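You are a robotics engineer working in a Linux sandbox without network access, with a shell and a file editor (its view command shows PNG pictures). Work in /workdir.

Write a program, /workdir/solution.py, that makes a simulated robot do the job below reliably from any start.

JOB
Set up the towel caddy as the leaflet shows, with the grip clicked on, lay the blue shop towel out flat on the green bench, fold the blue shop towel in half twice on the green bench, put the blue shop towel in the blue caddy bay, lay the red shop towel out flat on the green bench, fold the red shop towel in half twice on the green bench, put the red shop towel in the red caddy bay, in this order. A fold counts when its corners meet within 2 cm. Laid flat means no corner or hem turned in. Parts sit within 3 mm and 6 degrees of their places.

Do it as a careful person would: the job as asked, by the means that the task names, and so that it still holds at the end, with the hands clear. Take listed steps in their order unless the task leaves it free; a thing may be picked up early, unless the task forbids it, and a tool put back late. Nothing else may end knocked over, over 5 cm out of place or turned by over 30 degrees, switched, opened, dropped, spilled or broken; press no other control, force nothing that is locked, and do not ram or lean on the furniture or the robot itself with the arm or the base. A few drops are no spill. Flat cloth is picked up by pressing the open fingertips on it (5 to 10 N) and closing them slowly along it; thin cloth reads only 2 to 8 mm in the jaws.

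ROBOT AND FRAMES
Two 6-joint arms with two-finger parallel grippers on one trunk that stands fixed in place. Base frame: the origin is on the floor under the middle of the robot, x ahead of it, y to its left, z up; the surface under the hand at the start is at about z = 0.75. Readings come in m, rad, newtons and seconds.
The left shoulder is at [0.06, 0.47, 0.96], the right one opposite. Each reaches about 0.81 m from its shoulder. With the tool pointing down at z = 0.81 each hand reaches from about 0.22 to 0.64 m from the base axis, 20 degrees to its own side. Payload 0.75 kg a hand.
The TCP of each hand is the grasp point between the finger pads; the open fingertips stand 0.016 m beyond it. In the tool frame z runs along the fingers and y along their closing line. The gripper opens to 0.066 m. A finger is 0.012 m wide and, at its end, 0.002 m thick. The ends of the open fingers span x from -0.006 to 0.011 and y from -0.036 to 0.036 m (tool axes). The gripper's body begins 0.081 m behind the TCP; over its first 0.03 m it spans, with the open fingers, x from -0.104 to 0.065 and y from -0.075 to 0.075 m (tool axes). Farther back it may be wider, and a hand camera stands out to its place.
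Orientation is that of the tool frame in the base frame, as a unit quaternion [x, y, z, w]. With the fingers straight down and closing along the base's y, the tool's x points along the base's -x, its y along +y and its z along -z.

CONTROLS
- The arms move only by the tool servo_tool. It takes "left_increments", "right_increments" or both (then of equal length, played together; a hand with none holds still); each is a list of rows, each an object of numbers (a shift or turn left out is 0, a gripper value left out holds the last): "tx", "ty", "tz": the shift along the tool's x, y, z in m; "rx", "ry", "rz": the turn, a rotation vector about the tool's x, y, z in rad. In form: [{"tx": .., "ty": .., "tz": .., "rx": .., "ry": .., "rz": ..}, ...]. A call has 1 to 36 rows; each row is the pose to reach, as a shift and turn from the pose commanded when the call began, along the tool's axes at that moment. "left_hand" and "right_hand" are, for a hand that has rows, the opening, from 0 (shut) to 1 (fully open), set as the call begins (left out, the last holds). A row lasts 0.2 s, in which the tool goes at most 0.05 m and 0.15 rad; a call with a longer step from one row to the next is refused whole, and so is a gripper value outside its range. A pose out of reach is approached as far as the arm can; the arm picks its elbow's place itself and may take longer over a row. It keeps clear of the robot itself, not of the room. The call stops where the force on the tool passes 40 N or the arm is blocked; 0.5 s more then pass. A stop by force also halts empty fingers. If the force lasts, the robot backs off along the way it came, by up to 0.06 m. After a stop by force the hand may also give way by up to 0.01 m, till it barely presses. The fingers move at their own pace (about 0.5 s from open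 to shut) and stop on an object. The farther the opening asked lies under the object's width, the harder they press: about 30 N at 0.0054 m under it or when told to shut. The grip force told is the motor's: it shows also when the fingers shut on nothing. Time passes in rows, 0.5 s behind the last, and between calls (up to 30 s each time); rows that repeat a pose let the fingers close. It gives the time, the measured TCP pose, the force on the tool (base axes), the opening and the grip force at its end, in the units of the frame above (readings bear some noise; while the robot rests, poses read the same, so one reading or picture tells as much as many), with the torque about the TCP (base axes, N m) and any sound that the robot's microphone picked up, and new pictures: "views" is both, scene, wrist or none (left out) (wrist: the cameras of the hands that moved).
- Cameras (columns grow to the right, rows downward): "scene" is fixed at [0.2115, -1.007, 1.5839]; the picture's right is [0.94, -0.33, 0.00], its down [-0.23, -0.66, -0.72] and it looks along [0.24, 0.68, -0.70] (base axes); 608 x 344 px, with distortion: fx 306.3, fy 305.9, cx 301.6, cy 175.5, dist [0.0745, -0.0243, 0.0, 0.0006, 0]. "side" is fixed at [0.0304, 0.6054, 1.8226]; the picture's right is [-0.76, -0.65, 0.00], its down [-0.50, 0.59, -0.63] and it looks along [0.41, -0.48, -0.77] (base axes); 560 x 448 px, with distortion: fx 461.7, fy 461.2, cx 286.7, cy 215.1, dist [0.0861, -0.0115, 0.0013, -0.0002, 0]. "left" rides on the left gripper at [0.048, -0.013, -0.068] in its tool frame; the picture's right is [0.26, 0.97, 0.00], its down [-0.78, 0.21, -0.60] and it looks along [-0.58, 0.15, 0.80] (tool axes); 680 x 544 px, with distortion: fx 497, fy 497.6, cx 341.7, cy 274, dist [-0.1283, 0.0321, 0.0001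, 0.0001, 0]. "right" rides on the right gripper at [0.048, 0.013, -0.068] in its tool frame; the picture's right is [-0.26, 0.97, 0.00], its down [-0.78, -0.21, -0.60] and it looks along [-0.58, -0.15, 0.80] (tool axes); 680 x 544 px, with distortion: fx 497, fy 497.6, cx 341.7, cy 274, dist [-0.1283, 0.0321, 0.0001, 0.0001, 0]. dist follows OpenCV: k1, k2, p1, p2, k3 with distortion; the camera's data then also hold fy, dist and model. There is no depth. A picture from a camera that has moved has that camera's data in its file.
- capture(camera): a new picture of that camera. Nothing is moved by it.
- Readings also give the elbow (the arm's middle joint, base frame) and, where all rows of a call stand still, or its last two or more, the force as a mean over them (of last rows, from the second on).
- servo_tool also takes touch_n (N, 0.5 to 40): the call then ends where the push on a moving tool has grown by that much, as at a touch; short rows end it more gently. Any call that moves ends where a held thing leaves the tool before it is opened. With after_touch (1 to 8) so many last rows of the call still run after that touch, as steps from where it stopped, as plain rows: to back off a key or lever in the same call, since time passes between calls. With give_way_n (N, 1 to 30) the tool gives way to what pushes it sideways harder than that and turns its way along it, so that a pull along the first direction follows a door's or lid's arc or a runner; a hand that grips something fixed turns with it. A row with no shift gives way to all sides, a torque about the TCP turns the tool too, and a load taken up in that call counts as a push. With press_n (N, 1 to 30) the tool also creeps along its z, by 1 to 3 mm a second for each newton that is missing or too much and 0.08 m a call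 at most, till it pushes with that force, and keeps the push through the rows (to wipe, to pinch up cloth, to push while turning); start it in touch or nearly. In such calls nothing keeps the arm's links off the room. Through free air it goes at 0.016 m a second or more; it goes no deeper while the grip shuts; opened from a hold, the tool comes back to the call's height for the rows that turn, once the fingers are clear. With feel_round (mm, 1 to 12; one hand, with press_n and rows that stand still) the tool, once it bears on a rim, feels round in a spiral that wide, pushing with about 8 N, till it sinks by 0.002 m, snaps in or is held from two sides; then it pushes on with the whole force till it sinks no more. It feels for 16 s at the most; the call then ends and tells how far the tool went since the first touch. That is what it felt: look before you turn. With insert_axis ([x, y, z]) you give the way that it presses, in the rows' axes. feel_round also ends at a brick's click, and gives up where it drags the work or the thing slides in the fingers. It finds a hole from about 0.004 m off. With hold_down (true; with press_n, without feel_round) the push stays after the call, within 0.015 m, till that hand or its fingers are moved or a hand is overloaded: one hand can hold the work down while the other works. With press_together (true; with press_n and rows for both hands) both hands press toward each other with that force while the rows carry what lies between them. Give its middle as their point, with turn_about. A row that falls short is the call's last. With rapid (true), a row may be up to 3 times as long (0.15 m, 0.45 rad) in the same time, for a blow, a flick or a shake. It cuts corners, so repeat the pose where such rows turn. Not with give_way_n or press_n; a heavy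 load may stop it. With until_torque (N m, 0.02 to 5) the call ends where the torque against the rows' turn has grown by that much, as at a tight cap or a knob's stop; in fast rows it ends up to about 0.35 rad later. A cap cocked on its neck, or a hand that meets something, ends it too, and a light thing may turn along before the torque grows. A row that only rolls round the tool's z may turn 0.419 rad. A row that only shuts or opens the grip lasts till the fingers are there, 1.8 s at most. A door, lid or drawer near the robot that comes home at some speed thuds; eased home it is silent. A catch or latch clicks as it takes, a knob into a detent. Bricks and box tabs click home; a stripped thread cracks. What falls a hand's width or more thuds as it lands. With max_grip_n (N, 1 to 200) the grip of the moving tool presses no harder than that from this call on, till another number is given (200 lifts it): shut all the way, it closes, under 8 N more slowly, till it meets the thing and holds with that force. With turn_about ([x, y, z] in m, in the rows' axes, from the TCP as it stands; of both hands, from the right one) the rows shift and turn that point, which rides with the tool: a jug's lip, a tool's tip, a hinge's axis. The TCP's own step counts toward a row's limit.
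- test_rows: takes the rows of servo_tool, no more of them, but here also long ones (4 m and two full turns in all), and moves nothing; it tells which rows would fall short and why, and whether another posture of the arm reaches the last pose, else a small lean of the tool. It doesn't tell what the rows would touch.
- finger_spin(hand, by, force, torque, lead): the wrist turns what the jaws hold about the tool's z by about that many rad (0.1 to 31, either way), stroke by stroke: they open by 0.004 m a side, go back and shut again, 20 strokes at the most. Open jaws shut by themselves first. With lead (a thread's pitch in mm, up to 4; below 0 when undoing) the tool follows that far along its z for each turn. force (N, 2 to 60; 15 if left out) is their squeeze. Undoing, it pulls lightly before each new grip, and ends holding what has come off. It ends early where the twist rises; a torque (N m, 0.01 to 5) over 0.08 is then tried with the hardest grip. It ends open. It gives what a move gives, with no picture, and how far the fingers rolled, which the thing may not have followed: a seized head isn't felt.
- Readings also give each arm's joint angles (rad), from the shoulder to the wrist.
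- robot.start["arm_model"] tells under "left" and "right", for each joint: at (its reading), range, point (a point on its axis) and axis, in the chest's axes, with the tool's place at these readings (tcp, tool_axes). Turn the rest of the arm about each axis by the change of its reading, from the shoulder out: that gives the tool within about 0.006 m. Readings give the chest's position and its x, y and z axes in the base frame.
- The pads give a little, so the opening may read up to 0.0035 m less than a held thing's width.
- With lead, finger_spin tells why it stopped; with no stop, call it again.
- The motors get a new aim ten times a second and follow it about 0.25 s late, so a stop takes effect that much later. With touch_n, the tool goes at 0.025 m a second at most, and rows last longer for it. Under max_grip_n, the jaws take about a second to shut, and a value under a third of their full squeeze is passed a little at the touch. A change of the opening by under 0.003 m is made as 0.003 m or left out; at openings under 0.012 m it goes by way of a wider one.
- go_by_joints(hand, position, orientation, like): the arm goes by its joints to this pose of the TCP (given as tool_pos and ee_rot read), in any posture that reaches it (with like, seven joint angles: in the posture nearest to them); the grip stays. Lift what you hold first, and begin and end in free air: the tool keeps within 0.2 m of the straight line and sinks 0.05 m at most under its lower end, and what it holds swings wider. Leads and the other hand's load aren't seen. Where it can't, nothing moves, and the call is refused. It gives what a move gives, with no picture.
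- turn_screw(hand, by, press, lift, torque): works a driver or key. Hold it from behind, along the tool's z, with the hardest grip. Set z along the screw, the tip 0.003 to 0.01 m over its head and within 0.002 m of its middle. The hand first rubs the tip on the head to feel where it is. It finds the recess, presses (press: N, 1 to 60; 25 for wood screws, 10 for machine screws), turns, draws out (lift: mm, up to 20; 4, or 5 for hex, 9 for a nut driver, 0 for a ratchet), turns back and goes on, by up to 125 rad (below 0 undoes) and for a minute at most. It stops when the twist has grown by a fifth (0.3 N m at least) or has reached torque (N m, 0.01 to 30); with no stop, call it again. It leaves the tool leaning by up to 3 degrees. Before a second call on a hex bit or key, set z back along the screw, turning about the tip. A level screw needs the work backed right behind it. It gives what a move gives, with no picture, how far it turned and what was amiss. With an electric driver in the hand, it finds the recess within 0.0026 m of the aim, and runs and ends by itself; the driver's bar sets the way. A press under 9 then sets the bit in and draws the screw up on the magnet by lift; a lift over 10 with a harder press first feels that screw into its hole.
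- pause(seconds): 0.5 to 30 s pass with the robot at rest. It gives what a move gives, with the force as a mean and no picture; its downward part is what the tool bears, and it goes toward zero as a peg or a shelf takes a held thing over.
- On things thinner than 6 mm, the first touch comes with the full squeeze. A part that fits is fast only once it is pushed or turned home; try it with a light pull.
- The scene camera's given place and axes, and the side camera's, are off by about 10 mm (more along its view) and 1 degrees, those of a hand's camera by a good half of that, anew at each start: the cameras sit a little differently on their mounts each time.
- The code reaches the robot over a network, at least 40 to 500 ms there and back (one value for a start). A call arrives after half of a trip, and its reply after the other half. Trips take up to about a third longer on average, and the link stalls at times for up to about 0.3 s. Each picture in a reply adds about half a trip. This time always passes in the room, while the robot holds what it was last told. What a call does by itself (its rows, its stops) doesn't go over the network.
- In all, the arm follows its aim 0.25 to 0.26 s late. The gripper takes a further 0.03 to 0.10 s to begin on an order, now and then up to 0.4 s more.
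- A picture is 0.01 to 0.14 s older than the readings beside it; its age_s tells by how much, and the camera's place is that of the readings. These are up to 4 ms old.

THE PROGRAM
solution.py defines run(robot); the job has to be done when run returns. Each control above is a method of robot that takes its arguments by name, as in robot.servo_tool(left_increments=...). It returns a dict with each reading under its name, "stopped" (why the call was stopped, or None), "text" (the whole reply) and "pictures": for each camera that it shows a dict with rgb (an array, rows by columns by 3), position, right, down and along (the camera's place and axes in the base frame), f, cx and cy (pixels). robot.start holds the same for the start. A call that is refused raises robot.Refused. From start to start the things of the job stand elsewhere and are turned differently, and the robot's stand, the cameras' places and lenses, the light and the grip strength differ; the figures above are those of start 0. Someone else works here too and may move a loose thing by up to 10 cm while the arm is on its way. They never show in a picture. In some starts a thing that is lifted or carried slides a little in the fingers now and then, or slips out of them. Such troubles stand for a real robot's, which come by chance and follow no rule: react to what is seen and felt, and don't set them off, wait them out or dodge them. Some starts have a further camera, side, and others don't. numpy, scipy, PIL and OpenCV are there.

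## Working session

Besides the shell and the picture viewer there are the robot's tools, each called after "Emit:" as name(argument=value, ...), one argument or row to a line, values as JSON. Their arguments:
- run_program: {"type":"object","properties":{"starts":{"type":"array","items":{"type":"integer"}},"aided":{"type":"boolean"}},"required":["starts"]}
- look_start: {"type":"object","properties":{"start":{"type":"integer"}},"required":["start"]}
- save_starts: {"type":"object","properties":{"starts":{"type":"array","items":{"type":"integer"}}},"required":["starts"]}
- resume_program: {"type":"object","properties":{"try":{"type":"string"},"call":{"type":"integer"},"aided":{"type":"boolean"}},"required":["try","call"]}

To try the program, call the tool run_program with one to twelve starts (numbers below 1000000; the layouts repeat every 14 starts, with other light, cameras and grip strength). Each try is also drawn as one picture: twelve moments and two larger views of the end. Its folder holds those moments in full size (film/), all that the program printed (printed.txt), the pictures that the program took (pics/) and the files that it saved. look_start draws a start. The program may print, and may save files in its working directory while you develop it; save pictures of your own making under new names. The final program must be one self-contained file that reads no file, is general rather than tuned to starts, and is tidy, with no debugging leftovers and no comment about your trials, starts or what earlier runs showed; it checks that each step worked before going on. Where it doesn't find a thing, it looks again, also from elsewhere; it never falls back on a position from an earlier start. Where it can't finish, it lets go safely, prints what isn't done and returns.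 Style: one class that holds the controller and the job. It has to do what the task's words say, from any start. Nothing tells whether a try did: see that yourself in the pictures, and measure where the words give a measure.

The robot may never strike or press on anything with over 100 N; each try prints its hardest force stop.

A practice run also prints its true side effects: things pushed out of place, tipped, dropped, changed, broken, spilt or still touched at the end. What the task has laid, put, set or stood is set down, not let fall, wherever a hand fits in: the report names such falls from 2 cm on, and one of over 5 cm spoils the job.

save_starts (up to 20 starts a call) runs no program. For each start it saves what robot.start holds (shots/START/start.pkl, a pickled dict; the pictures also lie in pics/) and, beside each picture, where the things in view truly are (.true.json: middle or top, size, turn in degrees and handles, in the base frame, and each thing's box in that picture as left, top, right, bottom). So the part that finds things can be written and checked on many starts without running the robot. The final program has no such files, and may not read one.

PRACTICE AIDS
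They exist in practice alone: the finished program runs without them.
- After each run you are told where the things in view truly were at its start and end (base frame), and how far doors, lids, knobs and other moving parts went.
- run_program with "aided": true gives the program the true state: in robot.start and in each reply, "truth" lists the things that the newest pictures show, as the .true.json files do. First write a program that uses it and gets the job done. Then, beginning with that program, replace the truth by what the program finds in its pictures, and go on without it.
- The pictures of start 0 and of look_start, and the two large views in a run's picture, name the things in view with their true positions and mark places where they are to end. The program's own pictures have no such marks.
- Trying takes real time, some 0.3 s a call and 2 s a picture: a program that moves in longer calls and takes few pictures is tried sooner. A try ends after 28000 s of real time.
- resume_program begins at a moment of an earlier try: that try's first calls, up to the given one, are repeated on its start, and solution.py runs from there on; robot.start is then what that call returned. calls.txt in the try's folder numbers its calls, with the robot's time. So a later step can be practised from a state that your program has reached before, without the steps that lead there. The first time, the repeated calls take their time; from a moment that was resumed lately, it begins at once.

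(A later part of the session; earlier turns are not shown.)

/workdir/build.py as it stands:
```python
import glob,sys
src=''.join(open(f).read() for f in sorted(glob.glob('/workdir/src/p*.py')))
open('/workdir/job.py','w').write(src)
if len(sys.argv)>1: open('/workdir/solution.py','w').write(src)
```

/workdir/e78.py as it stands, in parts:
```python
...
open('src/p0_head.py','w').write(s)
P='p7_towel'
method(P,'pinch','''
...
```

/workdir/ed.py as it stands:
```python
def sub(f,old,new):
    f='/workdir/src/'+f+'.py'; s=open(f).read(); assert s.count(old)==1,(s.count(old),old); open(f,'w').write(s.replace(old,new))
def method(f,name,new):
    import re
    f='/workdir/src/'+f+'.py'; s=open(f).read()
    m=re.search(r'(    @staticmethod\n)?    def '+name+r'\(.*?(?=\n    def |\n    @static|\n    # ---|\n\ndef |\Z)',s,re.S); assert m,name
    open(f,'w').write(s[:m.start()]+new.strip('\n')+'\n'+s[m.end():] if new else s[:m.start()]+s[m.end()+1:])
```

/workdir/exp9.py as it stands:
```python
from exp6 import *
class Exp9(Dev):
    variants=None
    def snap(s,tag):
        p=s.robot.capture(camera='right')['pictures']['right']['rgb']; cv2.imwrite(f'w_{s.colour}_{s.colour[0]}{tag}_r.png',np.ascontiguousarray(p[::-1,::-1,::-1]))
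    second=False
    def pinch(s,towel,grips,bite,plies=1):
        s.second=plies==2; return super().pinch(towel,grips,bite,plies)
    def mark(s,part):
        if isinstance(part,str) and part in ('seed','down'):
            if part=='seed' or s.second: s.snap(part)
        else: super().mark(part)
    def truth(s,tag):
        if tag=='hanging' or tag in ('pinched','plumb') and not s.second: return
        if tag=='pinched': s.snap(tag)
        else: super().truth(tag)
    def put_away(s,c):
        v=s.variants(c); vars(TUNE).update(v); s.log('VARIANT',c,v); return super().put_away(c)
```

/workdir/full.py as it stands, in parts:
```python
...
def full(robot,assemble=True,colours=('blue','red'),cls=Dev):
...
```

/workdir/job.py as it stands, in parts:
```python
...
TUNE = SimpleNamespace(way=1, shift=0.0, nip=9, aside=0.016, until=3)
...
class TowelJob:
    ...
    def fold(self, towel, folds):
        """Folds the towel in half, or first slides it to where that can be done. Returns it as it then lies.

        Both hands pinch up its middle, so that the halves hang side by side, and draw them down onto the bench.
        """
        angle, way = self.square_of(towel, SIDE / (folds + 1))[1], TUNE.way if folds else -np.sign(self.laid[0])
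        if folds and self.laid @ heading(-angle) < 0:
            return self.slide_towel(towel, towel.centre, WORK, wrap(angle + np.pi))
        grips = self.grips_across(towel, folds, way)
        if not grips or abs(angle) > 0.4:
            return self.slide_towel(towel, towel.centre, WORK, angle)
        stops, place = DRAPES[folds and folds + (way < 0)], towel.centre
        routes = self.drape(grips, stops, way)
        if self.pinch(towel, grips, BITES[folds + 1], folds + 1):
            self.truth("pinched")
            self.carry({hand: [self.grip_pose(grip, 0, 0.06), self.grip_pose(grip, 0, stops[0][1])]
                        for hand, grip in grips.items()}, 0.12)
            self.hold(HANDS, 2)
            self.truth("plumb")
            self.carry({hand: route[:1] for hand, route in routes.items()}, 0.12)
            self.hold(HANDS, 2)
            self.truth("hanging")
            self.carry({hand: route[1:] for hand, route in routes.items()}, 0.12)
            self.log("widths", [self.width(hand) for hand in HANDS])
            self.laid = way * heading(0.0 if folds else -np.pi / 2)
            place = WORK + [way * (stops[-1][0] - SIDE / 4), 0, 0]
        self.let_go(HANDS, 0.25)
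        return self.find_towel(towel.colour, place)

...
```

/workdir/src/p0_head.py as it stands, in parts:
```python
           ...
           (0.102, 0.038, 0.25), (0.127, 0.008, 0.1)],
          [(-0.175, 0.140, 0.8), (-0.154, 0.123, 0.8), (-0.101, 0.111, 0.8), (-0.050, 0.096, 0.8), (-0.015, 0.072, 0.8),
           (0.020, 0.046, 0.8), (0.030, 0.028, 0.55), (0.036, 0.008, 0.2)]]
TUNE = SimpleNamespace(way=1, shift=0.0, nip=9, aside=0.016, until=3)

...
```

```bash
cd /workdir && cat > e78c.py <<'E'
from ed import *
sub('p0_head','''[(-0.175, 0.140, 0.8), (-0.154, 0.123, 0.8), (-0.101, 0.111, 0.8), (-0.050, 0.096, 0.8), (-0.015, 0.072, 0.8),
           (0.020, 0.046, 0.8), (0.030, 0.028, 0.55), (0.036, 0.008, 0.2)]]''','''[(-0.150, 0.140, 0.8), (-0.129, 0.123, 0.8), (-0.080, 0.111, 0.8), (-0.035, 0.096, 0.8), (0.000, 0.072, 0.8),
           (0.029, 0.046, 0.7), (0.041, 0.028, 0.6), (0.049, 0.008, 0.45)]]''')
sub('p0_head','TUNE = SimpleNamespace(way=1,','TUNE = SimpleNamespace(drape=1, way=1,')
sub('p7_towel','DRAPES[folds and folds + (way < 0)]','DRAPES[folds and TUNE.drape]')
E
PYTHONPATH=. python3 e78c.py && python3 build.py && python3 dry2.py "TUNE.drape=2" | tail -28
cat > solution.py <<'E'
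import sys; sys.path.insert(0,'/workdir')
from exp9 import *
def variants(s,c):
    k=(K+(c=='red')*3)%4 if K%8<4 else (K+(c=='red'))%4
    return dict(drape=1+k%2,shift=0.0025*(k//2))
Exp9.variants=variants
@guarded
def run(robot): full(robot,cls=Exp9)
E
grep -n "^K\b\|K=" exp*.py devrun.py | head -5; grep -n "def full" -A16 *.py | head -30
```

```text
[175 226s] STATE blue 1
[181 233s] slide right 13 90.0 0.0 -0.00201
[190 247s] SEEN blue area 0.472 sides [275, 131, 275, 131] curl [1, 2, 1, 1] bend [0, 1, 0, 0] TRUE [[[320, 310, 1], [263, 245, 1], [245, 111, 1], [380, 222, 1]], 0.24, 0.808, 'maxd', 213]
[190 247s] STATE blue 1
[190 247s] spans 137.4 137.4 30.0 [404.9, 30.6, 750.0]
[190 247s] spans 137.5 137.5 30.0 [404.8, -60.4, 750.0]
[190 247s] lean 0.8
[190 247s] lean 0.8
[190 247s] lean 0.8
[190 247s] lean 0.8
[190 247s] lean 0.8
[190 247s] lean 0.7
[190 247s] lean 0.6
[190 247s] lean 0.45
[203 264s] pinched [[[-2.8, 6.4, -17.8], 0.002, 0.55], [[-2.5, -6.0, -16.7], 0.002, 0.6]]
[208 275s] widths [0.002, 0.002]
[219 290s] SEEN blue area 0.225 sides [131, 131, 131, 131] curl [1, 1, 1, 1] bend [0, 0, 0, 0] TRUE [[[320, 310, 1], [263, 245, 1], [245, 111, 1], [380, 222, 1]], 0.24, 0.808, 'maxd', 213]
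[219 290s] STATE blue 2
[222 294s] stage -1.5 [133.5, 155.5, 0.0] True
[227 299s] slide right 13 -86.0 0.0 -0.00171
[235 311s] SEEN blue area 0.224 sides [130, 130, 131, 131] curl [1, 1, 1, 2] bend [0, 1, 1, 0] TRUE [[[320, 310, 1], [263, 245, 1], [245, 111, 1], [380, 222, 1]], 0.24, 0.808, 'maxd', 213]
[235 311s] STATE blue 2
[237 313s] stage -0.00121 [0.031, 0.0146, 0.0] True
[248 326s] swept [[[4.9, 6.9, 11.5], 0.002]]
[249 331s] width 0.002
[256 340s] SEEN blue area 0.244 sides [136, 137, 136, 136] curl [1, 2, 2, 2] bend [1, 0, 1, 1] TRUE [[[320, 310, 1], [263, 245, 1], [245, 111, 1], [380, 222, 1]], 0.24, 0.808, 'maxd', 213]
[256 340s] bay 68.9 69.2

exp1.py:8:        C=s.true_corners(towel.colour); K=s.corners_of(towel)[:8]
exp2.py:5:        C=s.true_corners(towel.colour); K=s.corners_of(towel)
exp3.py:80:    K=sorted([s.corner(towel,i) for i in pair],key=lambda k:-k.point[1]); P=[s.press_point(k) for k in K]
full.py:3:def full(robot,assemble=True,colours=('blue','red'),cls=Dev):
full.py-4-    s=cls(Counting(robot)); s.has_side='side' in robot.start['pictures']; s.robot.truth=robot.start.get('truth')
full.py-5-    s.log('TUNE',vars(TUNE)); s.calibrate(); s.save('cal')
full.py-6-    if assemble:
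full.py-7-        try: s.set_up_caddy()
full.py-8-        except JobError as e: s.log('ASSEMBLY FAILED',e)
full.py-9-    for c in colours:
full.py-10-        try: s.put_away(c); s.log('DONE',c)
full.py-11-        except JobError as e:
full.py-12-            s.log('TOWEL FAILED',c,e)
full.py-13-            for h in HANDS: s.park(h)
full.py-14-            if c=='blue': break
full.py-15-    for h in HANDS: s.park(h)
```

```bash
cd /workdir && grep -n "\bK\b" full.py exp6.py exp5.py exp4.py | head; cat full.py | head -30; cat build.py; ls
```

```text
full.py:2:K=int(os.getcwd().split('start')[-1]) if 'start' in os.getcwd() else 0
from devrun import *
K=int(os.getcwd().split('start')[-1]) if 'start' in os.getcwd() else 0
def full(robot,assemble=True,colours=('blue','red'),cls=Dev):
    s=cls(Counting(robot)); s.has_side='side' in robot.start['pictures']; s.robot.truth=robot.start.get('truth')
    s.log('TUNE',vars(TUNE)); s.calibrate(); s.save('cal')
    if assemble:
        try: s.set_up_caddy()
        except JobError as e: s.log('ASSEMBLY FAILED',e)
    for c in colours:
        try: s.put_away(c); s.log('DONE',c)
        except JobError as e:
            s.log('TOWEL FAILED',c,e)
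            for h in HANDS: s.park(h)
            if c=='blue': break
    for h in HANDS: s.park(h)
import glob,sys
src=''.join(open(f).read() for f in sorted(glob.glob('/workdir/src/p*.py')))
open('/workdir/job.py','w').write(src)
if len(sys.argv)>1: open('/workdir/solution.py','w').write(src)
__pycache__
an.py
an2.py
an3.py
an4.py
an5.py
an6.py
an7.py
an8.py
an9.py
base.py
build.py
cal.pkl
cal2.pkl
dev.py
devrun.py
dry.py
dry2.py
e1.py
e2.py
e78.py
e78b.py
e78c.py
ed.py
exp1.py
exp10.py
exp11.py
exp2.py
exp3.py
exp4.py
exp5.py
exp6.py
exp7.py
exp8.py
exp9.py
fits.pkl
full.py
job.py
lf.sh
lg.sh
mont.py
p7_old.txt
p7_old2.txt
pairs.pkl
pics
pri.pkl
rm.py
runs
seen.pkl
sh.py
shots
so.py
solution.py
src
src_061
src_069
src_072
src_074
src_077
ss.py
start0
sv.py
sw.py
t1.py
t10.py
t11.py
t12.py
t13.py
t14.py
t15.py
t16.py
t17.py
t18.py
t19.py
t2.py
t20.py
t21.py
t22.py
t23.py
t24.py
t25.py
t26.py
t27.py
t28.py
t29.py
t3.py
t30.py
t31.py
t32.py
t33.py
t34.py
t35.py
t36.py
t37.py
t38.py
t39.py
t4.py
t40.py
t41.py
t42.py
t43.py
t44.py
t45.py
t46.py
t47.py
t48.py
t49.py
t5.py
t50.py
t51.py
t52.py
t53.py
t54.py
t6.py
t7.py
t8.py
t9.py
v
vis.py
wm.py
```

```bash
cd /workdir && cp -r src src_078 && df -h /workdir | tail -1
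```

```text
/dev/vda        252G   42G   40G  52% /
```

Emit:
run_program(
  starts=[221,222,223,224,225,226,227,228,229,230,231,232],
  aided=true,
)

```text
start 221: the program ran to its end; ended at 1147 s after 708 calls; force stops 0; side effects: none; picture: runs/078_start221/film.png
truly, at the start (base frame, m): towel caddy middle [0.396, -0.402, 0.772], turned -87.0 degrees; caddy divider middle [0.586, -0.393, 0.792], turned -87.0 degrees; blue name clip middle [0.258, -0.408, 0.776], turned -87.0 degrees; red name clip middle [0.354, -0.404, 0.776], turned -87.0 degrees; divider grip middle [0.446, -0.399, 0.769], turned -87.0 degrees; blue shop towel middle [0.296, 0.231, 0.768], its own corners [[0.32, 0.31, 0.751], [0.263, 0.245, 0.751], [0.245, 0.111, 0.751], [0.38, 0.222, 0.751]], 24% lying open; green bench top [0.52, -0.05, 0.75], turned -90.0 degrees; blue caddy bay top [0.296, -0.406, 0.756], turned -87.0 degrees; red shop towel middle [0.499, 0.257, 0.767], its own corners [[0.396, 0.221, 0.752], [0.456, 0.223, 0.751], [0.594, 0.3, 0.751], [0.478, 0.359, 0.751]], 28% lying open; red caddy bay top [0.49, -0.398, 0.756], turned -87.0 degrees; towel caddy leaflet middle [0.745, -0.369, 0.883], turned -87.0 degrees; mug middle [0.39, -0.77, 0.972], turned -120.0 degrees
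truly, at the end (base frame, m): towel caddy middle [0.393, -0.403, 0.772], turned -87.0 degrees; caddy divider middle [0.393, -0.404, 0.792], turned -87.0 degrees; blue name clip middle [0.19, -0.413, 0.785], turned -87.0 degrees; red name clip middle [0.596, -0.394, 0.785], turned -87.0 degrees; divider grip middle [0.393, -0.404, 0.829], turned -87.0 degrees; blue shop towel middle [0.297, -0.401, 0.762], its own corners [[0.219, -0.347, 0.76], [0.226, -0.344, 0.762], [0.218, -0.359, 0.769], [0.224, -0.345, 0.757]], 25% lying open; green bench top [0.52, -0.05, 0.75], turned -90.0 degrees; blue caddy bay top [0.293, -0.408, 0.756], turned -87.0 degrees; red shop towel middle [0.485, -0.391, 0.761], its own corners [[0.412, -0.338, 0.761], [0.411, -0.34, 0.761], [0.416, -0.341, 0.773], [0.413, -0.326, 0.758]], 25% lying open; red caddy bay top [0.487, -0.398, 0.756], turned -87.0 degrees; mug middle [0.39, -0.77, 0.972], turned -120.0 degrees; mug middle [0.57, -0.75, 0.972], turned -160.0 degrees

start 222: the program ran to its end; ended at 1316 s after 729 calls; force stops 1, the hardest at 40 N; side effects: none; picture: runs/078_start222/film.png
truly, at the start (base frame, m): towel caddy middle [0.406, -0.404, 0.772], turned -95.0 degrees; caddy divider middle [0.595, -0.419, 0.792], turned -95.0 degrees; blue name clip middle [0.268, -0.393, 0.776], turned -95.0 degrees; red name clip middle [0.364, -0.401, 0.776], turned -95.0 degrees; divider grip middle [0.456, -0.408, 0.769], turned -95.0 degrees; blue shop towel middle [0.297, 0.231, 0.768], its own corners [[0.32, 0.31, 0.751], [0.263, 0.245, 0.751], [0.245, 0.111, 0.751], [0.38, 0.222, 0.751]], 24% lying open; green bench top [0.52, -0.05, 0.75], turned -90.0 degrees; blue caddy bay top [0.306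, -0.396, 0.756], turned -95.0 degrees; red shop towel middle [0.499, 0.257, 0.767], its own corners [[0.396, 0.22, 0.752], [0.456, 0.223, 0.751], [0.594, 0.3, 0.751], [0.478, 0.359, 0.751]], 28% lying open; red caddy bay top [0.499, -0.412, 0.756], turned -95.0 degrees
truly, at the end (base frame, m): towel caddy middle [0.404, -0.404, 0.772], turned -95.0 degrees; caddy divider middle [0.404, -0.405, 0.792], turned -95.0 degrees; blue name clip middle [0.202, -0.386, 0.785], turned -95.0 degrees; red name clip middle [0.607, -0.42, 0.785], turned -95.0 degrees; divider grip middle [0.404, -0.405, 0.829], turned -95.0 degrees; blue shop towel middle [0.312, -0.388, 0.762], its own corners [[0.241, -0.33, 0.763], [0.258, -0.309, 0.757], [0.248, -0.323, 0.766], [0.243, -0.332, 0.76]], 26% lying open; green bench top [0.52, -0.05, 0.75], turned -90.0 degrees; blue caddy bay top [0.304, -0.396, 0.756], turned -95.0 degrees; red shop towel middle [0.5, -0.41, 0.761], its own corners [[0.435, -0.34, 0.761], [0.441, -0.338, 0.761], [0.43, -0.359, 0.774], [0.438, -0.341, 0.759]], 26% lying open; red caddy bay top [0.498, -0.412, 0.756], turned -95.0 degrees; mug middle [0.39, -0.77, 0.972], turned -120.0 degrees; mug middle [0.57, -0.75, 0.972], turned -160.0 degrees

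start 223: the program ran to its end; ended at 655 s after 376 calls; force stops 0; side effects: none; picture: runs/078_start223/film.png
truly, at the start (base frame, m): towel caddy middle [0.405, -0.38, 0.772], turned -97.0 degrees; caddy divider middle [0.594, -0.403, 0.792], turned -97.0 degrees; blue name clip middle [0.268, -0.363, 0.776], turned -97.0 degrees; red name clip middle [0.363, -0.374, 0.776], turned -97.0 degrees; divider grip middle [0.455, -0.386, 0.769], turned -97.0 degrees; blue shop towel middle [0.297, 0.231, 0.768], its own corners [[0.32, 0.31, 0.751], [0.263, 0.245, 0.751], [0.245, 0.111, 0.751], [0.38, 0.222, 0.751]], 24% lying open; green bench top [0.52, -0.05, 0.75], turned -90.0 degrees; blue caddy bay top [0.306, -0.367, 0.756], turned -97.0 degrees; red shop towel middle [0.499, 0.257, 0.767], its own corners [[0.396, 0.22, 0.752], [0.456, 0.223, 0.751], [0.594, 0.3, 0.751], [0.478, 0.359, 0.751]], 28% lying open; red caddy bay top [0.498, -0.391, 0.756], turned -97.0 degrees; towel caddy leaflet middle [0.746, -0.374, 0.883], turned -91.0 degrees
truly, at the end (base frame, m): towel caddy middle [0.403, -0.38, 0.772], turned -97.0 degrees; caddy divider middle [0.404, -0.38, 0.792], turned -97.0 degrees; blue name clip middle [0.202, -0.355, 0.785], turned -97.0 degrees; red name clip middle [0.605, -0.406, 0.785], turned -97.0 degrees; divider grip middle [0.404, -0.38, 0.829], turned -97.0 degrees; blue shop towel middle [0.38, 0.003, 0.755], its own corners [[0.279, 0.0, 0.751], [0.277, -0.01, 0.751], [0.315, -0.073, 0.751], [0.341, -0.077, 0.753]], 32% lying open; green bench top [0.52, -0.05, 0.75], turned -90.0 degrees; blue caddy bay top [0.304, -0.367, 0.756], turned -97.0 degrees; red shop towel middle [0.499, 0.257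, 0.767], its own corners [[0.396, 0.22, 0.752], [0.456, 0.223, 0.751], [0.594, 0.3, 0.751], [0.478, 0.359, 0.751]], 28% lying open; red caddy bay top [0.497, -0.391, 0.756], turned -97.0 degrees; mug middle [0.39, -0.77, 0.972], turned -120.0 degrees; mug middle [0.57, -0.75, 0.972], turned -160.0 degrees

start 224: the program ran to its end; ended at 1101 s after 709 calls; force stops 1, the hardest at 40 N; side effects: none; picture: runs/078_start224/film.png
truly, at the start (base frame, m): towel caddy middle [0.417, -0.388, 0.772], turned -86.0 degrees; caddy divider middle [0.607, -0.374, 0.792], turned -86.0 degrees; blue name clip middle [0.28, -0.398, 0.776], turned -86.0 degrees; red name clip middle [0.375, -0.391, 0.776], turned -86.0 degrees; divider grip middle [0.467, -0.384, 0.769], turned -86.0 degrees; blue shop towel middle [0.297, 0.231, 0.768], its own corners [[0.32, 0.31, 0.751], [0.263, 0.245, 0.751], [0.245, 0.111, 0.751], [0.38, 0.222, 0.751]], 24% lying open; green bench top [0.52, -0.05, 0.75], turned -90.0 degrees; blue caddy bay top [0.318, -0.395, 0.756], turned -86.0 degrees; red shop towel middle [0.499, 0.257, 0.767], its own corners [[0.396, 0.22, 0.752], [0.456, 0.223, 0.751], [0.594, 0.3, 0.751], [0.478, 0.359, 0.751]], 28% lying open; red caddy bay top [0.511, -0.381, 0.756], turned -86.0 degrees; towel caddy leaflet middle [0.759, -0.38, 0.883], turned -90.0 degrees
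truly, at the end (base frame, m): towel caddy middle [0.413, -0.388, 0.772], turned -86.0 degrees; caddy divider middle [0.414, -0.389, 0.792], turned -86.0 degrees; blue name clip middle [0.211, -0.403, 0.785], turned -86.0 degrees; red name clip middle [0.616, -0.375, 0.785], turned -86.0 degrees; divider grip middle [0.414, -0.389, 0.829], turned -86.0 degrees; blue shop towel middle [0.314, -0.392, 0.762], its own corners [[0.242, -0.337, 0.763], [0.237, -0.353, 0.759], [0.239, -0.348, 0.761], [0.242, -0.323, 0.76]], 26% lying open; green bench top [0.52, -0.05, 0.75], turned -90.0 degrees; blue caddy bay top [0.313, -0.396, 0.756], turned -86.0 degrees; red shop towel middle [0.513, -0.377, 0.762], its own corners [[0.439, -0.32, 0.759], [0.433, -0.34, 0.757], [0.436, -0.34, 0.776], [0.452, -0.301, 0.765]], 26% lying open; red caddy bay top [0.507, -0.382, 0.756], turned -86.0 degrees; mug middle [0.39, -0.77, 0.972], turned -120.0 degrees; mug middle [0.57, -0.75, 0.972], turned -160.0 degrees

start 225: the program ran to its end; ended at 1111 s after 706 calls; force stops 0; side effects: none; picture: runs/078_start225/film.png
truly, at the start (base frame, m): towel caddy middle [0.417, -0.382, 0.772], turned -82.0 degrees; caddy divider middle [0.605, -0.355, 0.792], turned -82.0 degrees; blue name clip middle [0.28, -0.401, 0.776], turned -82.0 degrees; red name clip middle [0.375, -0.388, 0.776], turned -82.0 degrees; divider grip middle [0.466, -0.375, 0.769], turned -82.0 degrees; blue shop towel middle [0.297, 0.231, 0.768], its own corners [[0.32, 0.31, 0.751], [0.263, 0.245, 0.751], [0.245, 0.111, 0.751], [0.38, 0.222, 0.751]], 24% lying open; green bench top [0.52, -0.05, 0.75], turned -90.0 degrees; blue caddy bay top [0.318, -0.396, 0.756], turned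 -82.0 degrees; red shop towel middle [0.499, 0.257, 0.767], its own corners [[0.396, 0.22, 0.752], [0.456, 0.223, 0.751], [0.594, 0.3, 0.751], [0.478, 0.359, 0.751]], 28% lying open; red caddy bay top [0.51, -0.369, 0.756], turned -82.0 degrees; towel caddy leaflet middle [0.759, -0.38, 0.883], turned -90.0 degrees
truly, at the end (base frame, m): towel caddy middle [0.416, -0.383, 0.772], turned -82.0 degrees; caddy divider middle [0.416, -0.383, 0.792], turned -82.0 degrees; blue name clip middle [0.214, -0.411, 0.785], turned -82.0 degrees; red name clip middle [0.617, -0.354, 0.785], turned -82.0 degrees; divider grip middle [0.416, -0.383, 0.829], turned -82.0 degrees; blue shop towel middle [0.322, -0.393, 0.762], its own corners [[0.253, -0.324, 0.758], [0.245, -0.343, 0.758], [0.242, -0.359, 0.769], [0.25, -0.342, 0.757]], 26% lying open; green bench top [0.52, -0.05, 0.75], turned -90.0 degrees; blue caddy bay top [0.317, -0.397, 0.756], turned -82.0 degrees; red shop towel middle [0.508, -0.362, 0.762], its own corners [[0.422, -0.325, 0.758], [0.43, -0.318, 0.76], [0.424, -0.339, 0.774], [0.428, -0.323, 0.757]], 25% lying open; red caddy bay top [0.509, -0.37, 0.756], turned -82.0 degrees; mug middle [0.39, -0.77, 0.972], turned -120.0 degrees; mug middle [0.57, -0.75, 0.972], turned -160.0 degrees

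start 226: the program ran to its end; ended at 1162 s after 720 calls; force stops 1, the hardest at 40 N; side effects: none; picture: runs/078_start226/film.png
truly, at the start (base frame, m): towel caddy middle [0.427, -0.388, 0.772], turned -96.0 degrees; caddy divider middle [0.616, -0.408, 0.792], turned -96.0 degrees; blue name clip middle [0.29, -0.374, 0.776], turned -96.0 degrees; red name clip middle [0.385, -0.384, 0.776], turned -96.0 degrees; divider grip middle [0.477, -0.393, 0.769], turned -96.0 degrees; blue shop towel middle [0.297, 0.231, 0.768], its own corners [[0.32, 0.31, 0.751], [0.263, 0.245, 0.751], [0.245, 0.111, 0.751], [0.38, 0.222, 0.751]], 24% lying open; green bench top [0.52, -0.05, 0.75], turned -90.0 degrees; blue caddy bay top [0.328, -0.378, 0.756], turned -96.0 degrees; red shop towel middle [0.499, 0.257, 0.767], its own corners [[0.396, 0.22, 0.752], [0.456, 0.223, 0.751], [0.594, 0.3, 0.751], [0.478, 0.359, 0.751]], 28% lying open; red caddy bay top [0.52, -0.398, 0.756], turned -96.0 degrees; mug middle [0.39, -0.77, 0.972], turned -120.0 degrees
truly, at the end (base frame, m): towel caddy middle [0.425, -0.388, 0.772], turned -96.0 degrees; caddy divider middle [0.425, -0.389, 0.792], turned -96.0 degrees; blue name clip middle [0.223, -0.367, 0.785], turned -96.0 degrees; red name clip middle [0.627, -0.41, 0.785], turned -96.0 degrees; divider grip middle [0.425, -0.389, 0.829], turned -96.0 degrees; blue shop towel middle [0.328, -0.374, 0.762], its own corners [[0.278, -0.295, 0.758], [0.264, -0.31, 0.757], [0.259, -0.316, 0.768], [0.271, -0.306, 0.757]], 26% lying open; green bench top [0.52, -0.05, 0.75], turned -90.0 degrees; blue caddy bay top [0.325, -0.378, 0.756], turned -96.0 degrees; red shop towel middle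 [0.522, -0.393, 0.761], its own corners [[0.463, -0.322, 0.761], [0.467, -0.321, 0.762], [0.465, -0.336, 0.772], [0.47, -0.31, 0.757]], 26% lying open; red caddy bay top [0.518, -0.398, 0.756], turned -96.0 degrees; mug middle [0.39, -0.77, 0.972], turned -120.0 degrees; mug middle [0.57, -0.75, 0.972], turned -160.0 degrees

start 227: the program ran to its end; ended at 1166 s after 696 calls; force stops 0; side effects: none; picture: runs/078_start227/film.png
truly, at the start (base frame, m): towel caddy middle [0.408, -0.375, 0.772], turned -91.0 degrees; caddy divider middle [0.598, -0.376, 0.792], turned -91.0 degrees; blue name clip middle [0.27, -0.373, 0.776], turned -91.0 degrees; red name clip middle [0.366, -0.374, 0.776], turned -91.0 degrees; divider grip middle [0.458, -0.375, 0.769], turned -91.0 degrees; blue shop towel middle [0.297, 0.231, 0.768], its own corners [[0.32, 0.31, 0.751], [0.263, 0.245, 0.751], [0.245, 0.111, 0.751], [0.38, 0.222, 0.751]], 24% lying open; green bench top [0.52, -0.05, 0.75], turned -90.0 degrees; blue caddy bay top [0.308, -0.374, 0.756], turned -91.0 degrees; red shop towel middle [0.499, 0.257, 0.767], its own corners [[0.396, 0.22, 0.752], [0.456, 0.223, 0.751], [0.594, 0.3, 0.751], [0.478, 0.359, 0.751]], 28% lying open; red caddy bay top [0.502, -0.376, 0.756], turned -91.0 degrees; towel caddy leaflet middle [0.735, -0.35, 0.883], turned -91.0 degrees; mug middle [0.39, -0.77, 0.972], turned -120.0 degrees
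truly, at the end (base frame, m): towel caddy middle [0.406, -0.375, 0.772], turned -91.0 degrees; caddy divider middle [0.406, -0.374, 0.792], turned -91.0 degrees; blue name clip middle [0.203, -0.372, 0.785], turned -91.0 degrees; red name clip middle [0.609, -0.378, 0.785], turned -90.0 degrees; divider grip middle [0.406, -0.374, 0.829], turned -91.0 degrees; blue shop towel middle [0.31, -0.376, 0.763], its own corners [[0.249, -0.317, 0.758], [0.249, -0.303, 0.757], [0.229, -0.322, 0.764], [0.251, -0.319, 0.757]], 27% lying open; green bench top [0.52, -0.05, 0.75], turned -90.0 degrees; blue caddy bay top [0.306, -0.374, 0.756], turned -91.0 degrees; red shop towel middle [0.496, -0.373, 0.762], its own corners [[0.419, -0.324, 0.76], [0.419, -0.325, 0.762], [0.418, -0.326, 0.771], [0.427, -0.312, 0.757]], 25% lying open; red caddy bay top [0.5, -0.376, 0.756], turned -91.0 degrees; mug middle [0.39, -0.77, 0.972], turned -120.0 degrees; mug middle [0.57, -0.75, 0.972], turned -160.0 degrees

start 228: the program ran to its end; ended at 1166 s after 688 calls; force stops 0; side effects: none; picture: runs/078_start228/film.png
truly, at the start (base frame, m): towel caddy middle [0.429, -0.403, 0.772], turned -94.0 degrees; caddy divider middle [0.618, -0.418, 0.792], turned -94.0 degrees; blue name clip middle [0.291, -0.393, 0.776], turned -94.0 degrees; red name clip middle [0.387, -0.4, 0.776], turned -94.0 degrees; divider grip middle [0.479, -0.407, 0.769], turned -94.0 degrees; blue shop towel middle [0.297, 0.231, 0.768], its own corners [[0.32, 0.31, 0.751], [0.263, 0.245, 0.751], [0.245, 0.111, 0.751], [0.38, 0.222, 0.751]], 24% lying open; green bench top [0.52, -0.05, 0.75], turned -90.0 degrees; blue caddy bay top [0.329, -0.396, 0.756], turned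 -94.0 degrees; red shop towel middle [0.499, 0.257, 0.767], its own corners [[0.396, 0.22, 0.752], [0.456, 0.223, 0.751], [0.594, 0.3, 0.751], [0.478, 0.359, 0.751]], 28% lying open; red caddy bay top [0.522, -0.411, 0.756], turned -94.0 degrees; towel caddy leaflet middle [0.759, -0.38, 0.883], turned -90.0 degrees
truly, at the end (base frame, m): towel caddy middle [0.427, -0.4, 0.772], turned -95.0 degrees; caddy divider middle [0.427, -0.4, 0.792], turned -95.0 degrees; blue name clip middle [0.225, -0.381, 0.785], turned -95.0 degrees; red name clip middle [0.63, -0.418, 0.785], turned -95.0 degrees; divider grip middle [0.427, -0.4, 0.829], turned -95.0 degrees; blue shop towel middle [0.327, -0.382, 0.763], its own corners [[0.273, -0.305, 0.759], [0.258, -0.322, 0.757], [0.25, -0.335, 0.765], [0.268, -0.316, 0.757]], 26% lying open; green bench top [0.52, -0.05, 0.75], turned -90.0 degrees; blue caddy bay top [0.327, -0.391, 0.756], turned -95.0 degrees; red shop towel middle [0.521, -0.401, 0.762], its own corners [[0.472, -0.32, 0.758], [0.459, -0.338, 0.758], [0.449, -0.354, 0.771], [0.463, -0.322, 0.758]], 26% lying open; red caddy bay top [0.52, -0.408, 0.756], turned -95.0 degrees; mug middle [0.39, -0.77, 0.972], turned -120.0 degrees; mug middle [0.57, -0.75, 0.972], turned -160.0 degrees

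start 229: the program ran to its end; ended at 1211 s after 736 calls; force stops 0; side effects: none; picture: runs/078_start229/film.png
truly, at the start (base frame, m): towel caddy middle [0.402, -0.376, 0.772], turned -94.0 degrees; caddy divider middle [0.591, -0.388, 0.792], turned -94.0 degrees; blue name clip middle [0.264, -0.368, 0.776], turned -94.0 degrees; red name clip middle [0.36, -0.374, 0.776], turned -94.0 degrees; divider grip middle [0.452, -0.38, 0.769], turned -94.0 degrees; blue shop towel middle [0.297, 0.231, 0.768], its own corners [[0.32, 0.31, 0.751], [0.263, 0.245, 0.751], [0.245, 0.111, 0.751], [0.38, 0.222, 0.751]], 24% lying open; green bench top [0.52, -0.05, 0.75], turned -90.0 degrees; blue caddy bay top [0.302, -0.37, 0.756], turned -94.0 degrees; red shop towel middle [0.499, 0.257, 0.767], its own corners [[0.396, 0.22, 0.752], [0.456, 0.223, 0.751], [0.594, 0.3, 0.751], [0.478, 0.359, 0.751]], 28% lying open; red caddy bay top [0.495, -0.382, 0.756], turned -94.0 degrees; towel caddy leaflet middle [0.759, -0.38, 0.883], turned -90.0 degrees; mug middle [0.39, -0.77, 0.972], turned -120.0 degrees
truly, at the end (base frame, m): towel caddy middle [0.398, -0.377, 0.772], turned -94.0 degrees; caddy divider middle [0.399, -0.377, 0.792], turned -94.0 degrees; blue name clip middle [0.196, -0.365, 0.785], turned -94.0 degrees; red name clip middle [0.601, -0.391, 0.785], turned -93.0 degrees; divider grip middle [0.399, -0.377, 0.829], turned -94.0 degrees; blue shop towel middle [0.307, -0.354, 0.762], its own corners [[0.247, -0.273, 0.767], [0.26, -0.286, 0.761], [0.259, -0.288, 0.768], [0.243, -0.281, 0.758]], 27% lying open; green bench top [0.52, -0.05, 0.75], turned -90.0 degrees; blue caddy bay top [0.299, -0.371, 0.756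], turned -94.0 degrees; red shop towel middle [0.496, -0.371, 0.761], its own corners [[0.426, -0.312, 0.762], [0.434, -0.31, 0.763], [0.435, -0.31, 0.773], [0.43, -0.299, 0.757]], 27% lying open; red caddy bay top [0.492, -0.383, 0.756], turned -94.0 degrees; mug middle [0.39, -0.77, 0.972], turned -120.0 degrees; mug middle [0.57, -0.75, 0.972], turned -160.0 degrees

start 230: the program ran to its end; ended at 1117 s after 685 calls; force stops 1, the hardest at 40 N; side effects: none; picture: runs/078_start230/film.png
truly, at the start (base frame, m): towel caddy middle [0.406, -0.4, 0.772], turned -89.0 degrees; caddy divider middle [0.596, -0.398, 0.792], turned -89.0 degrees; blue name clip middle [0.268, -0.401, 0.776], turned -89.0 degrees; red name clip middle [0.364, -0.4, 0.776], turned -89.0 degrees; divider grip middle [0.456, -0.399, 0.769], turned -89.0 degrees; blue shop towel middle [0.297, 0.231, 0.768], its own corners [[0.32, 0.31, 0.751], [0.263, 0.245, 0.751], [0.245, 0.111, 0.751], [0.38, 0.222, 0.751]], 24% lying open; green bench top [0.52, -0.05, 0.75], turned -90.0 degrees; blue caddy bay top [0.306, -0.401, 0.756], turned -89.0 degrees; red shop towel middle [0.499, 0.257, 0.767], its own corners [[0.396, 0.22, 0.752], [0.456, 0.223, 0.751], [0.594, 0.3, 0.751], [0.478, 0.359, 0.751]], 28% lying open; red caddy bay top [0.5, -0.399, 0.756], turned -89.0 degrees
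truly, at the end (base frame, m): towel caddy middle [0.403, -0.399, 0.772], turned -90.0 degrees; caddy divider middle [0.404, -0.4, 0.792], turned -90.0 degrees; blue name clip middle [0.201, -0.401, 0.785], turned -90.0 degrees; red name clip middle [0.606, -0.398, 0.785], turned -90.0 degrees; divider grip middle [0.404, -0.4, 0.829], turned -90.0 degrees; blue shop towel middle [0.305, -0.394, 0.762], its own corners [[0.233, -0.337, 0.759], [0.232, -0.338, 0.76], [0.226, -0.345, 0.767], [0.236, -0.338, 0.757]], 24% lying open; green bench top [0.52, -0.05, 0.75], turned -90.0 degrees; blue caddy bay top [0.303, -0.399, 0.756], turned -90.0 degrees; red shop towel middle [0.501, -0.394, 0.761], its own corners [[0.429, -0.333, 0.757], [0.433, -0.331, 0.759], [0.425, -0.344, 0.768], [0.434, -0.33, 0.757]], 26% lying open; red caddy bay top [0.497, -0.398, 0.756], turned -90.0 degrees; mug middle [0.39, -0.77, 0.972], turned -120.0 degrees; mug middle [0.57, -0.75, 0.972], turned -160.0 degrees

start 231: the program ran to its end; ended at 1225 s after 691 calls; force stops 1, the hardest at 40 N; side effects: none; picture: runs/078_start231/film.png
truly, at the start (base frame, m): towel caddy middle [0.423, -0.407, 0.772], turned -100.0 degrees; caddy divider middle [0.61, -0.44, 0.792], turned -100.0 degrees; blue name clip middle [0.287, -0.384, 0.776], turned -100.0 degrees; red name clip middle [0.381, -0.4, 0.776], turned -100.0 degrees; divider grip middle [0.472, -0.416, 0.769], turned -100.0 degrees; blue shop towel middle [0.296, 0.231, 0.768], its own corners [[0.32, 0.31, 0.751], [0.263, 0.245, 0.751], [0.245, 0.111, 0.751], [0.38, 0.222, 0.751]], 24% lying open; green bench top [0.52, -0.05, 0.75], turned -90.0 degrees; blue caddy bay top [0.324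, -0.391, 0.756], turned -100.0 degrees; red shop towel middle [0.499, 0.257, 0.767], its own corners [[0.396, 0.221, 0.752], [0.456, 0.223, 0.751], [0.594, 0.3, 0.751], [0.478, 0.359, 0.751]], 28% lying open; red caddy bay top [0.515, -0.423, 0.756], turned -100.0 degrees
truly, at the end (base frame, m): towel caddy middle [0.424, -0.408, 0.772], turned -100.0 degrees; caddy divider middle [0.424, -0.408, 0.792], turned -100.0 degrees; blue name clip middle [0.224, -0.375, 0.785], turned -100.0 degrees; red name clip middle [0.623, -0.443, 0.785], turned -100.0 degrees; divider grip middle [0.424, -0.408, 0.829], turned -100.0 degrees; blue shop towel middle [0.332, -0.377, 0.762], its own corners [[0.279, -0.297, 0.762], [0.272, -0.311, 0.761], [0.266, -0.327, 0.769], [0.277, -0.297, 0.76]], 26% lying open; green bench top [0.52, -0.05, 0.75], turned -90.0 degrees; blue caddy bay top [0.325, -0.391, 0.756], turned -100.0 degrees; red shop towel middle [0.518, -0.427, 0.762], its own corners [[0.452, -0.361, 0.758], [0.461, -0.358, 0.759], [0.461, -0.356, 0.771], [0.461, -0.357, 0.757]], 25% lying open; red caddy bay top [0.516, -0.424, 0.756], turned -100.0 degrees; mug middle [0.39, -0.77, 0.972], turned -120.0 degrees; mug middle [0.57, -0.75, 0.972], turned -160.0 degrees

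start 232: the program ran to its end; ended at 1000 s after 698 calls; force stops 1, the hardest at 40 N; side effects: none; picture: runs/078_start232/film.png
truly, at the start (base frame, m): towel caddy middle [0.422, -0.39, 0.772], turned -95.0 degrees; caddy divider middle [0.611, -0.407, 0.792], turned -95.0 degrees; blue name clip middle [0.285, -0.377, 0.776], turned -95.0 degrees; red name clip middle [0.38, -0.386, 0.776], turned -95.0 degrees; divider grip middle [0.472, -0.394, 0.769], turned -95.0 degrees; blue shop towel middle [0.297, 0.231, 0.768], its own corners [[0.32, 0.31, 0.751], [0.263, 0.245, 0.751], [0.245, 0.111, 0.751], [0.38, 0.222, 0.751]], 24% lying open; green bench top [0.52, -0.05, 0.75], turned -90.0 degrees; blue caddy bay top [0.322, -0.381, 0.756], turned -95.0 degrees; red shop towel middle [0.499, 0.257, 0.767], its own corners [[0.396, 0.22, 0.752], [0.456, 0.223, 0.751], [0.594, 0.3, 0.751], [0.478, 0.359, 0.751]], 28% lying open; red caddy bay top [0.516, -0.398, 0.756], turned -95.0 degrees
truly, at the end (base frame, m): towel caddy middle [0.416, -0.392, 0.772], turned -95.0 degrees; caddy divider middle [0.416, -0.392, 0.792], turned -95.0 degrees; blue name clip middle [0.214, -0.375, 0.785], turned -95.0 degrees; red name clip middle [0.618, -0.41, 0.785], turned -95.0 degrees; divider grip middle [0.416, -0.392, 0.829], turned -95.0 degrees; blue shop towel middle [0.326, -0.383, 0.762], its own corners [[0.265, -0.311, 0.761], [0.256, -0.327, 0.757], [0.258, -0.323, 0.766], [0.276, -0.308, 0.757]], 26% lying open; green bench top [0.52, -0.05, 0.75], turned -90.0 degrees; blue caddy bay top [0.316, -0.383, 0.756], turned -95.0 degrees; red shop towel middle [0.508, -0.39, 0.761], its own corners [[0.443, -0.317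, 0.759], [0.461, -0.321, 0.76], [0.443, -0.339, 0.771], [0.443, -0.317, 0.757]], 26% lying open; red caddy bay top [0.509, -0.4, 0.756], turned -95.0 degrees; mug middle [0.39, -0.77, 0.972], turned -120.0 degrees; mug middle [0.57, -0.75, 0.972], turned -160.0 degrees
```

```bash
cd /workdir && python3 an9.py 078
```

```text
221 bluedrape2,shift0.0 st N001122 f1 9 7 plumb [39,33,32,37] F2 [10,10,8][-1,-8,-6]z[1,2,4,11] =14 BAY [-2,1,-14][5,-2,6]z[7,10,12,19] =19
221 reddrape1,shift0.0025 st N001122 f1 3 9 plumb [33,28,29,34] F2 [6,5,5][-2,-2,-4]z[1,2,4,14] =14 BAY [-12,-14,-15][1,2,-3]z[8,11,11,23] =21
222 bluedrape1,shift0.0025 st N001122 f1 4 5 plumb [29,26,9,19] F2 [7,28,19][-2,-20,-11]z[5,7,1,8] =35 BAY [2,23,9][2,-15,-5]z[10,13,7,16] =28
222 reddrape2,shift0.0025 st N001122 f1 7 10 plumb [31,26,26,32] F2 [5,7,0][1,-6,-2]z[3,4,4,18] =16 BAY [1,3,-18][3,-3,8]z[9,11,11,24] =27
223   ! [375 652s] TOWEL FAILED blue the blue towel is not folded and stowed
223 bluedrape2,shift0.0025 st N0011N f1 9 5 plumb [29,1,1,16] F2 [62,64,26][-77,-67,-4]z[3,1,1,1] =99
224 bluedrape1,shift0.0 st N001122 f1 9 2 plumb [36,20,30,31] F2 [19,6,8][-12,2,0]z[1,1,1,5] =22 BAY [-14,-30,-25][0,5,3]z[10,13,9,11] =30
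224 reddrape2,shift0.0025 st N001122 f1 6 14 plumb [33,16,29,32] F2 [17,-1,-1][-8,2,-2]z[2,1,4,22] =28 BAY [-19,-39,-39][13,19,16]z[15,9,7,26] =44
225 bluedrape2,shift0.0 st N001122 f1 12 7 plumb [30,13,29,62] F2 [21,6,4][-9,5,5]z[2,1,1,11] =24 BAY [18,-1,-17][-3,5,8]z[7,8,8,19] =38
225 reddrape1,shift0.0 st N001122 f1 18 15 plumb [32,30,25,35] F2 [5,12,9][3,-10,-11]z[1,2,3,18] =22 BAY [-2,5,-16][6,-2,4]z[7,8,10,24] =26
226 bluedrape1,shift0.0025 st N001122 f1 2 8 plumb [32,16,32,33] F2 [19,6,7][-11,3,3]z[2,1,2,10] =22 BAY [11,-4,-10][-7,7,12]z[7,8,7,18] =30
226 reddrape2,shift0.0 st N001122 f1 5 11 plumb [31,27,28,33] F2 [5,8,2][1,-2,-7]z[1,2,3,17] =18 BAY [-12,-11,-26][7,3,5]z[7,11,12,22] =30
227 bluedrape2,shift0.0025 st N001122 f1 6 7 plumb [30,27,14,41] F2 [7,20,-6][1,12,32]z[1,2,1,7] =34 BAY [3,16,-3][2,2,22]z[7,8,7,14] =28
227 reddrape1,shift0.0025 st N001122 f1 20 8 plumb [38,27,28,33] F2 [19,19,18][14,13,13]z[1,1,3,16] =27 BAY [-12,-13,-14][8,8,9]z[7,10,12,21] =22
228 bluedrape1,shift0.0 st N001122 f1 4 5 plumb [29,15,32,34] F2 [18,5,6][-11,2,1]z[2,3,3,9] =21 BAY [11,-6,-19][-5,10,18]z[7,9,7,15] =38
228 reddrape2,shift0.0 st N001122 f1 5 10 plumb [33,15,34,41] F2 [18,-2,-7][-12,3,9]z[1,1,1,17] =36 BAY [2,-16,-32][-9,4,14]z[8,8,8,21] =43
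229 bluedrape2,shift0.0 st N001122 f1 9 8 plumb [30,16,28,32] F2 [18,3,3][-7,2,3]z[1,1,3,11] =21 BAY [8,-5,-7][-4,-17,-16]z[8,17,11,18] =20
229 reddrape1,shift0.0025 st N001122 f1 19 10 plumb [36,27,28,35] F2 [5,9,6][1,-8,-7]z[1,2,3,17] =18 BAY [-13,-11,-11][4,-4,-5]z[7,12,13,23] =20
230 bluedrape1,shift0.0025 st N001122 f1 5 7 plumb [32,29,32,33] F2 [5,8,7][2,-1,1]z[1,3,3,12] =13 BAY [1,0,-7][3,4,10]z[7,9,10,17] =16
230 reddrape2,shift0.0025 st N001122 f1 15 8 plumb [37,31,32,37] F2 [6,5,1][0,-4,-3]z[1,2,4,16] =15 BAY [-3,-1,-14][5,1,9]z[7,7,9,18] =20
231 bluedrape2,shift0.0025 st N001122 f1 3 7 plumb [29,15,30,35] F2 [18,6,1][-12,-1,-1]z[2,2,4,12] =23 BAY [0,-14,-30][-2,5,11]z[10,12,11,19] =33
231 reddrape1,shift0.0 st N001122 f1 6 8 plumb [44,30,31,35] F2 [20,21,21][-8,-13,-13]z[1,1,2,14] =28 BAY [-4,-1,1][9,0,0]z[7,8,9,21] =17
232 bluedrape1,shift0.0 st N001122 f1 10 8 plumb [33,16,37,38] F2 [21,4,7][-13,4,2]z[2,2,2,11] =25 BAY [-3,-19,-15][11,20,18]z[7,11,7,16] =28
232 reddrape2,shift0.0025 st N001122 f1 6 13 plumb [33,30,28,34] F2 [6,9,4][-2,-7,-4]z[1,2,2,19] =19 BAY [0,-4,-22][0,-18,0]z[7,9,10,21] =28
```

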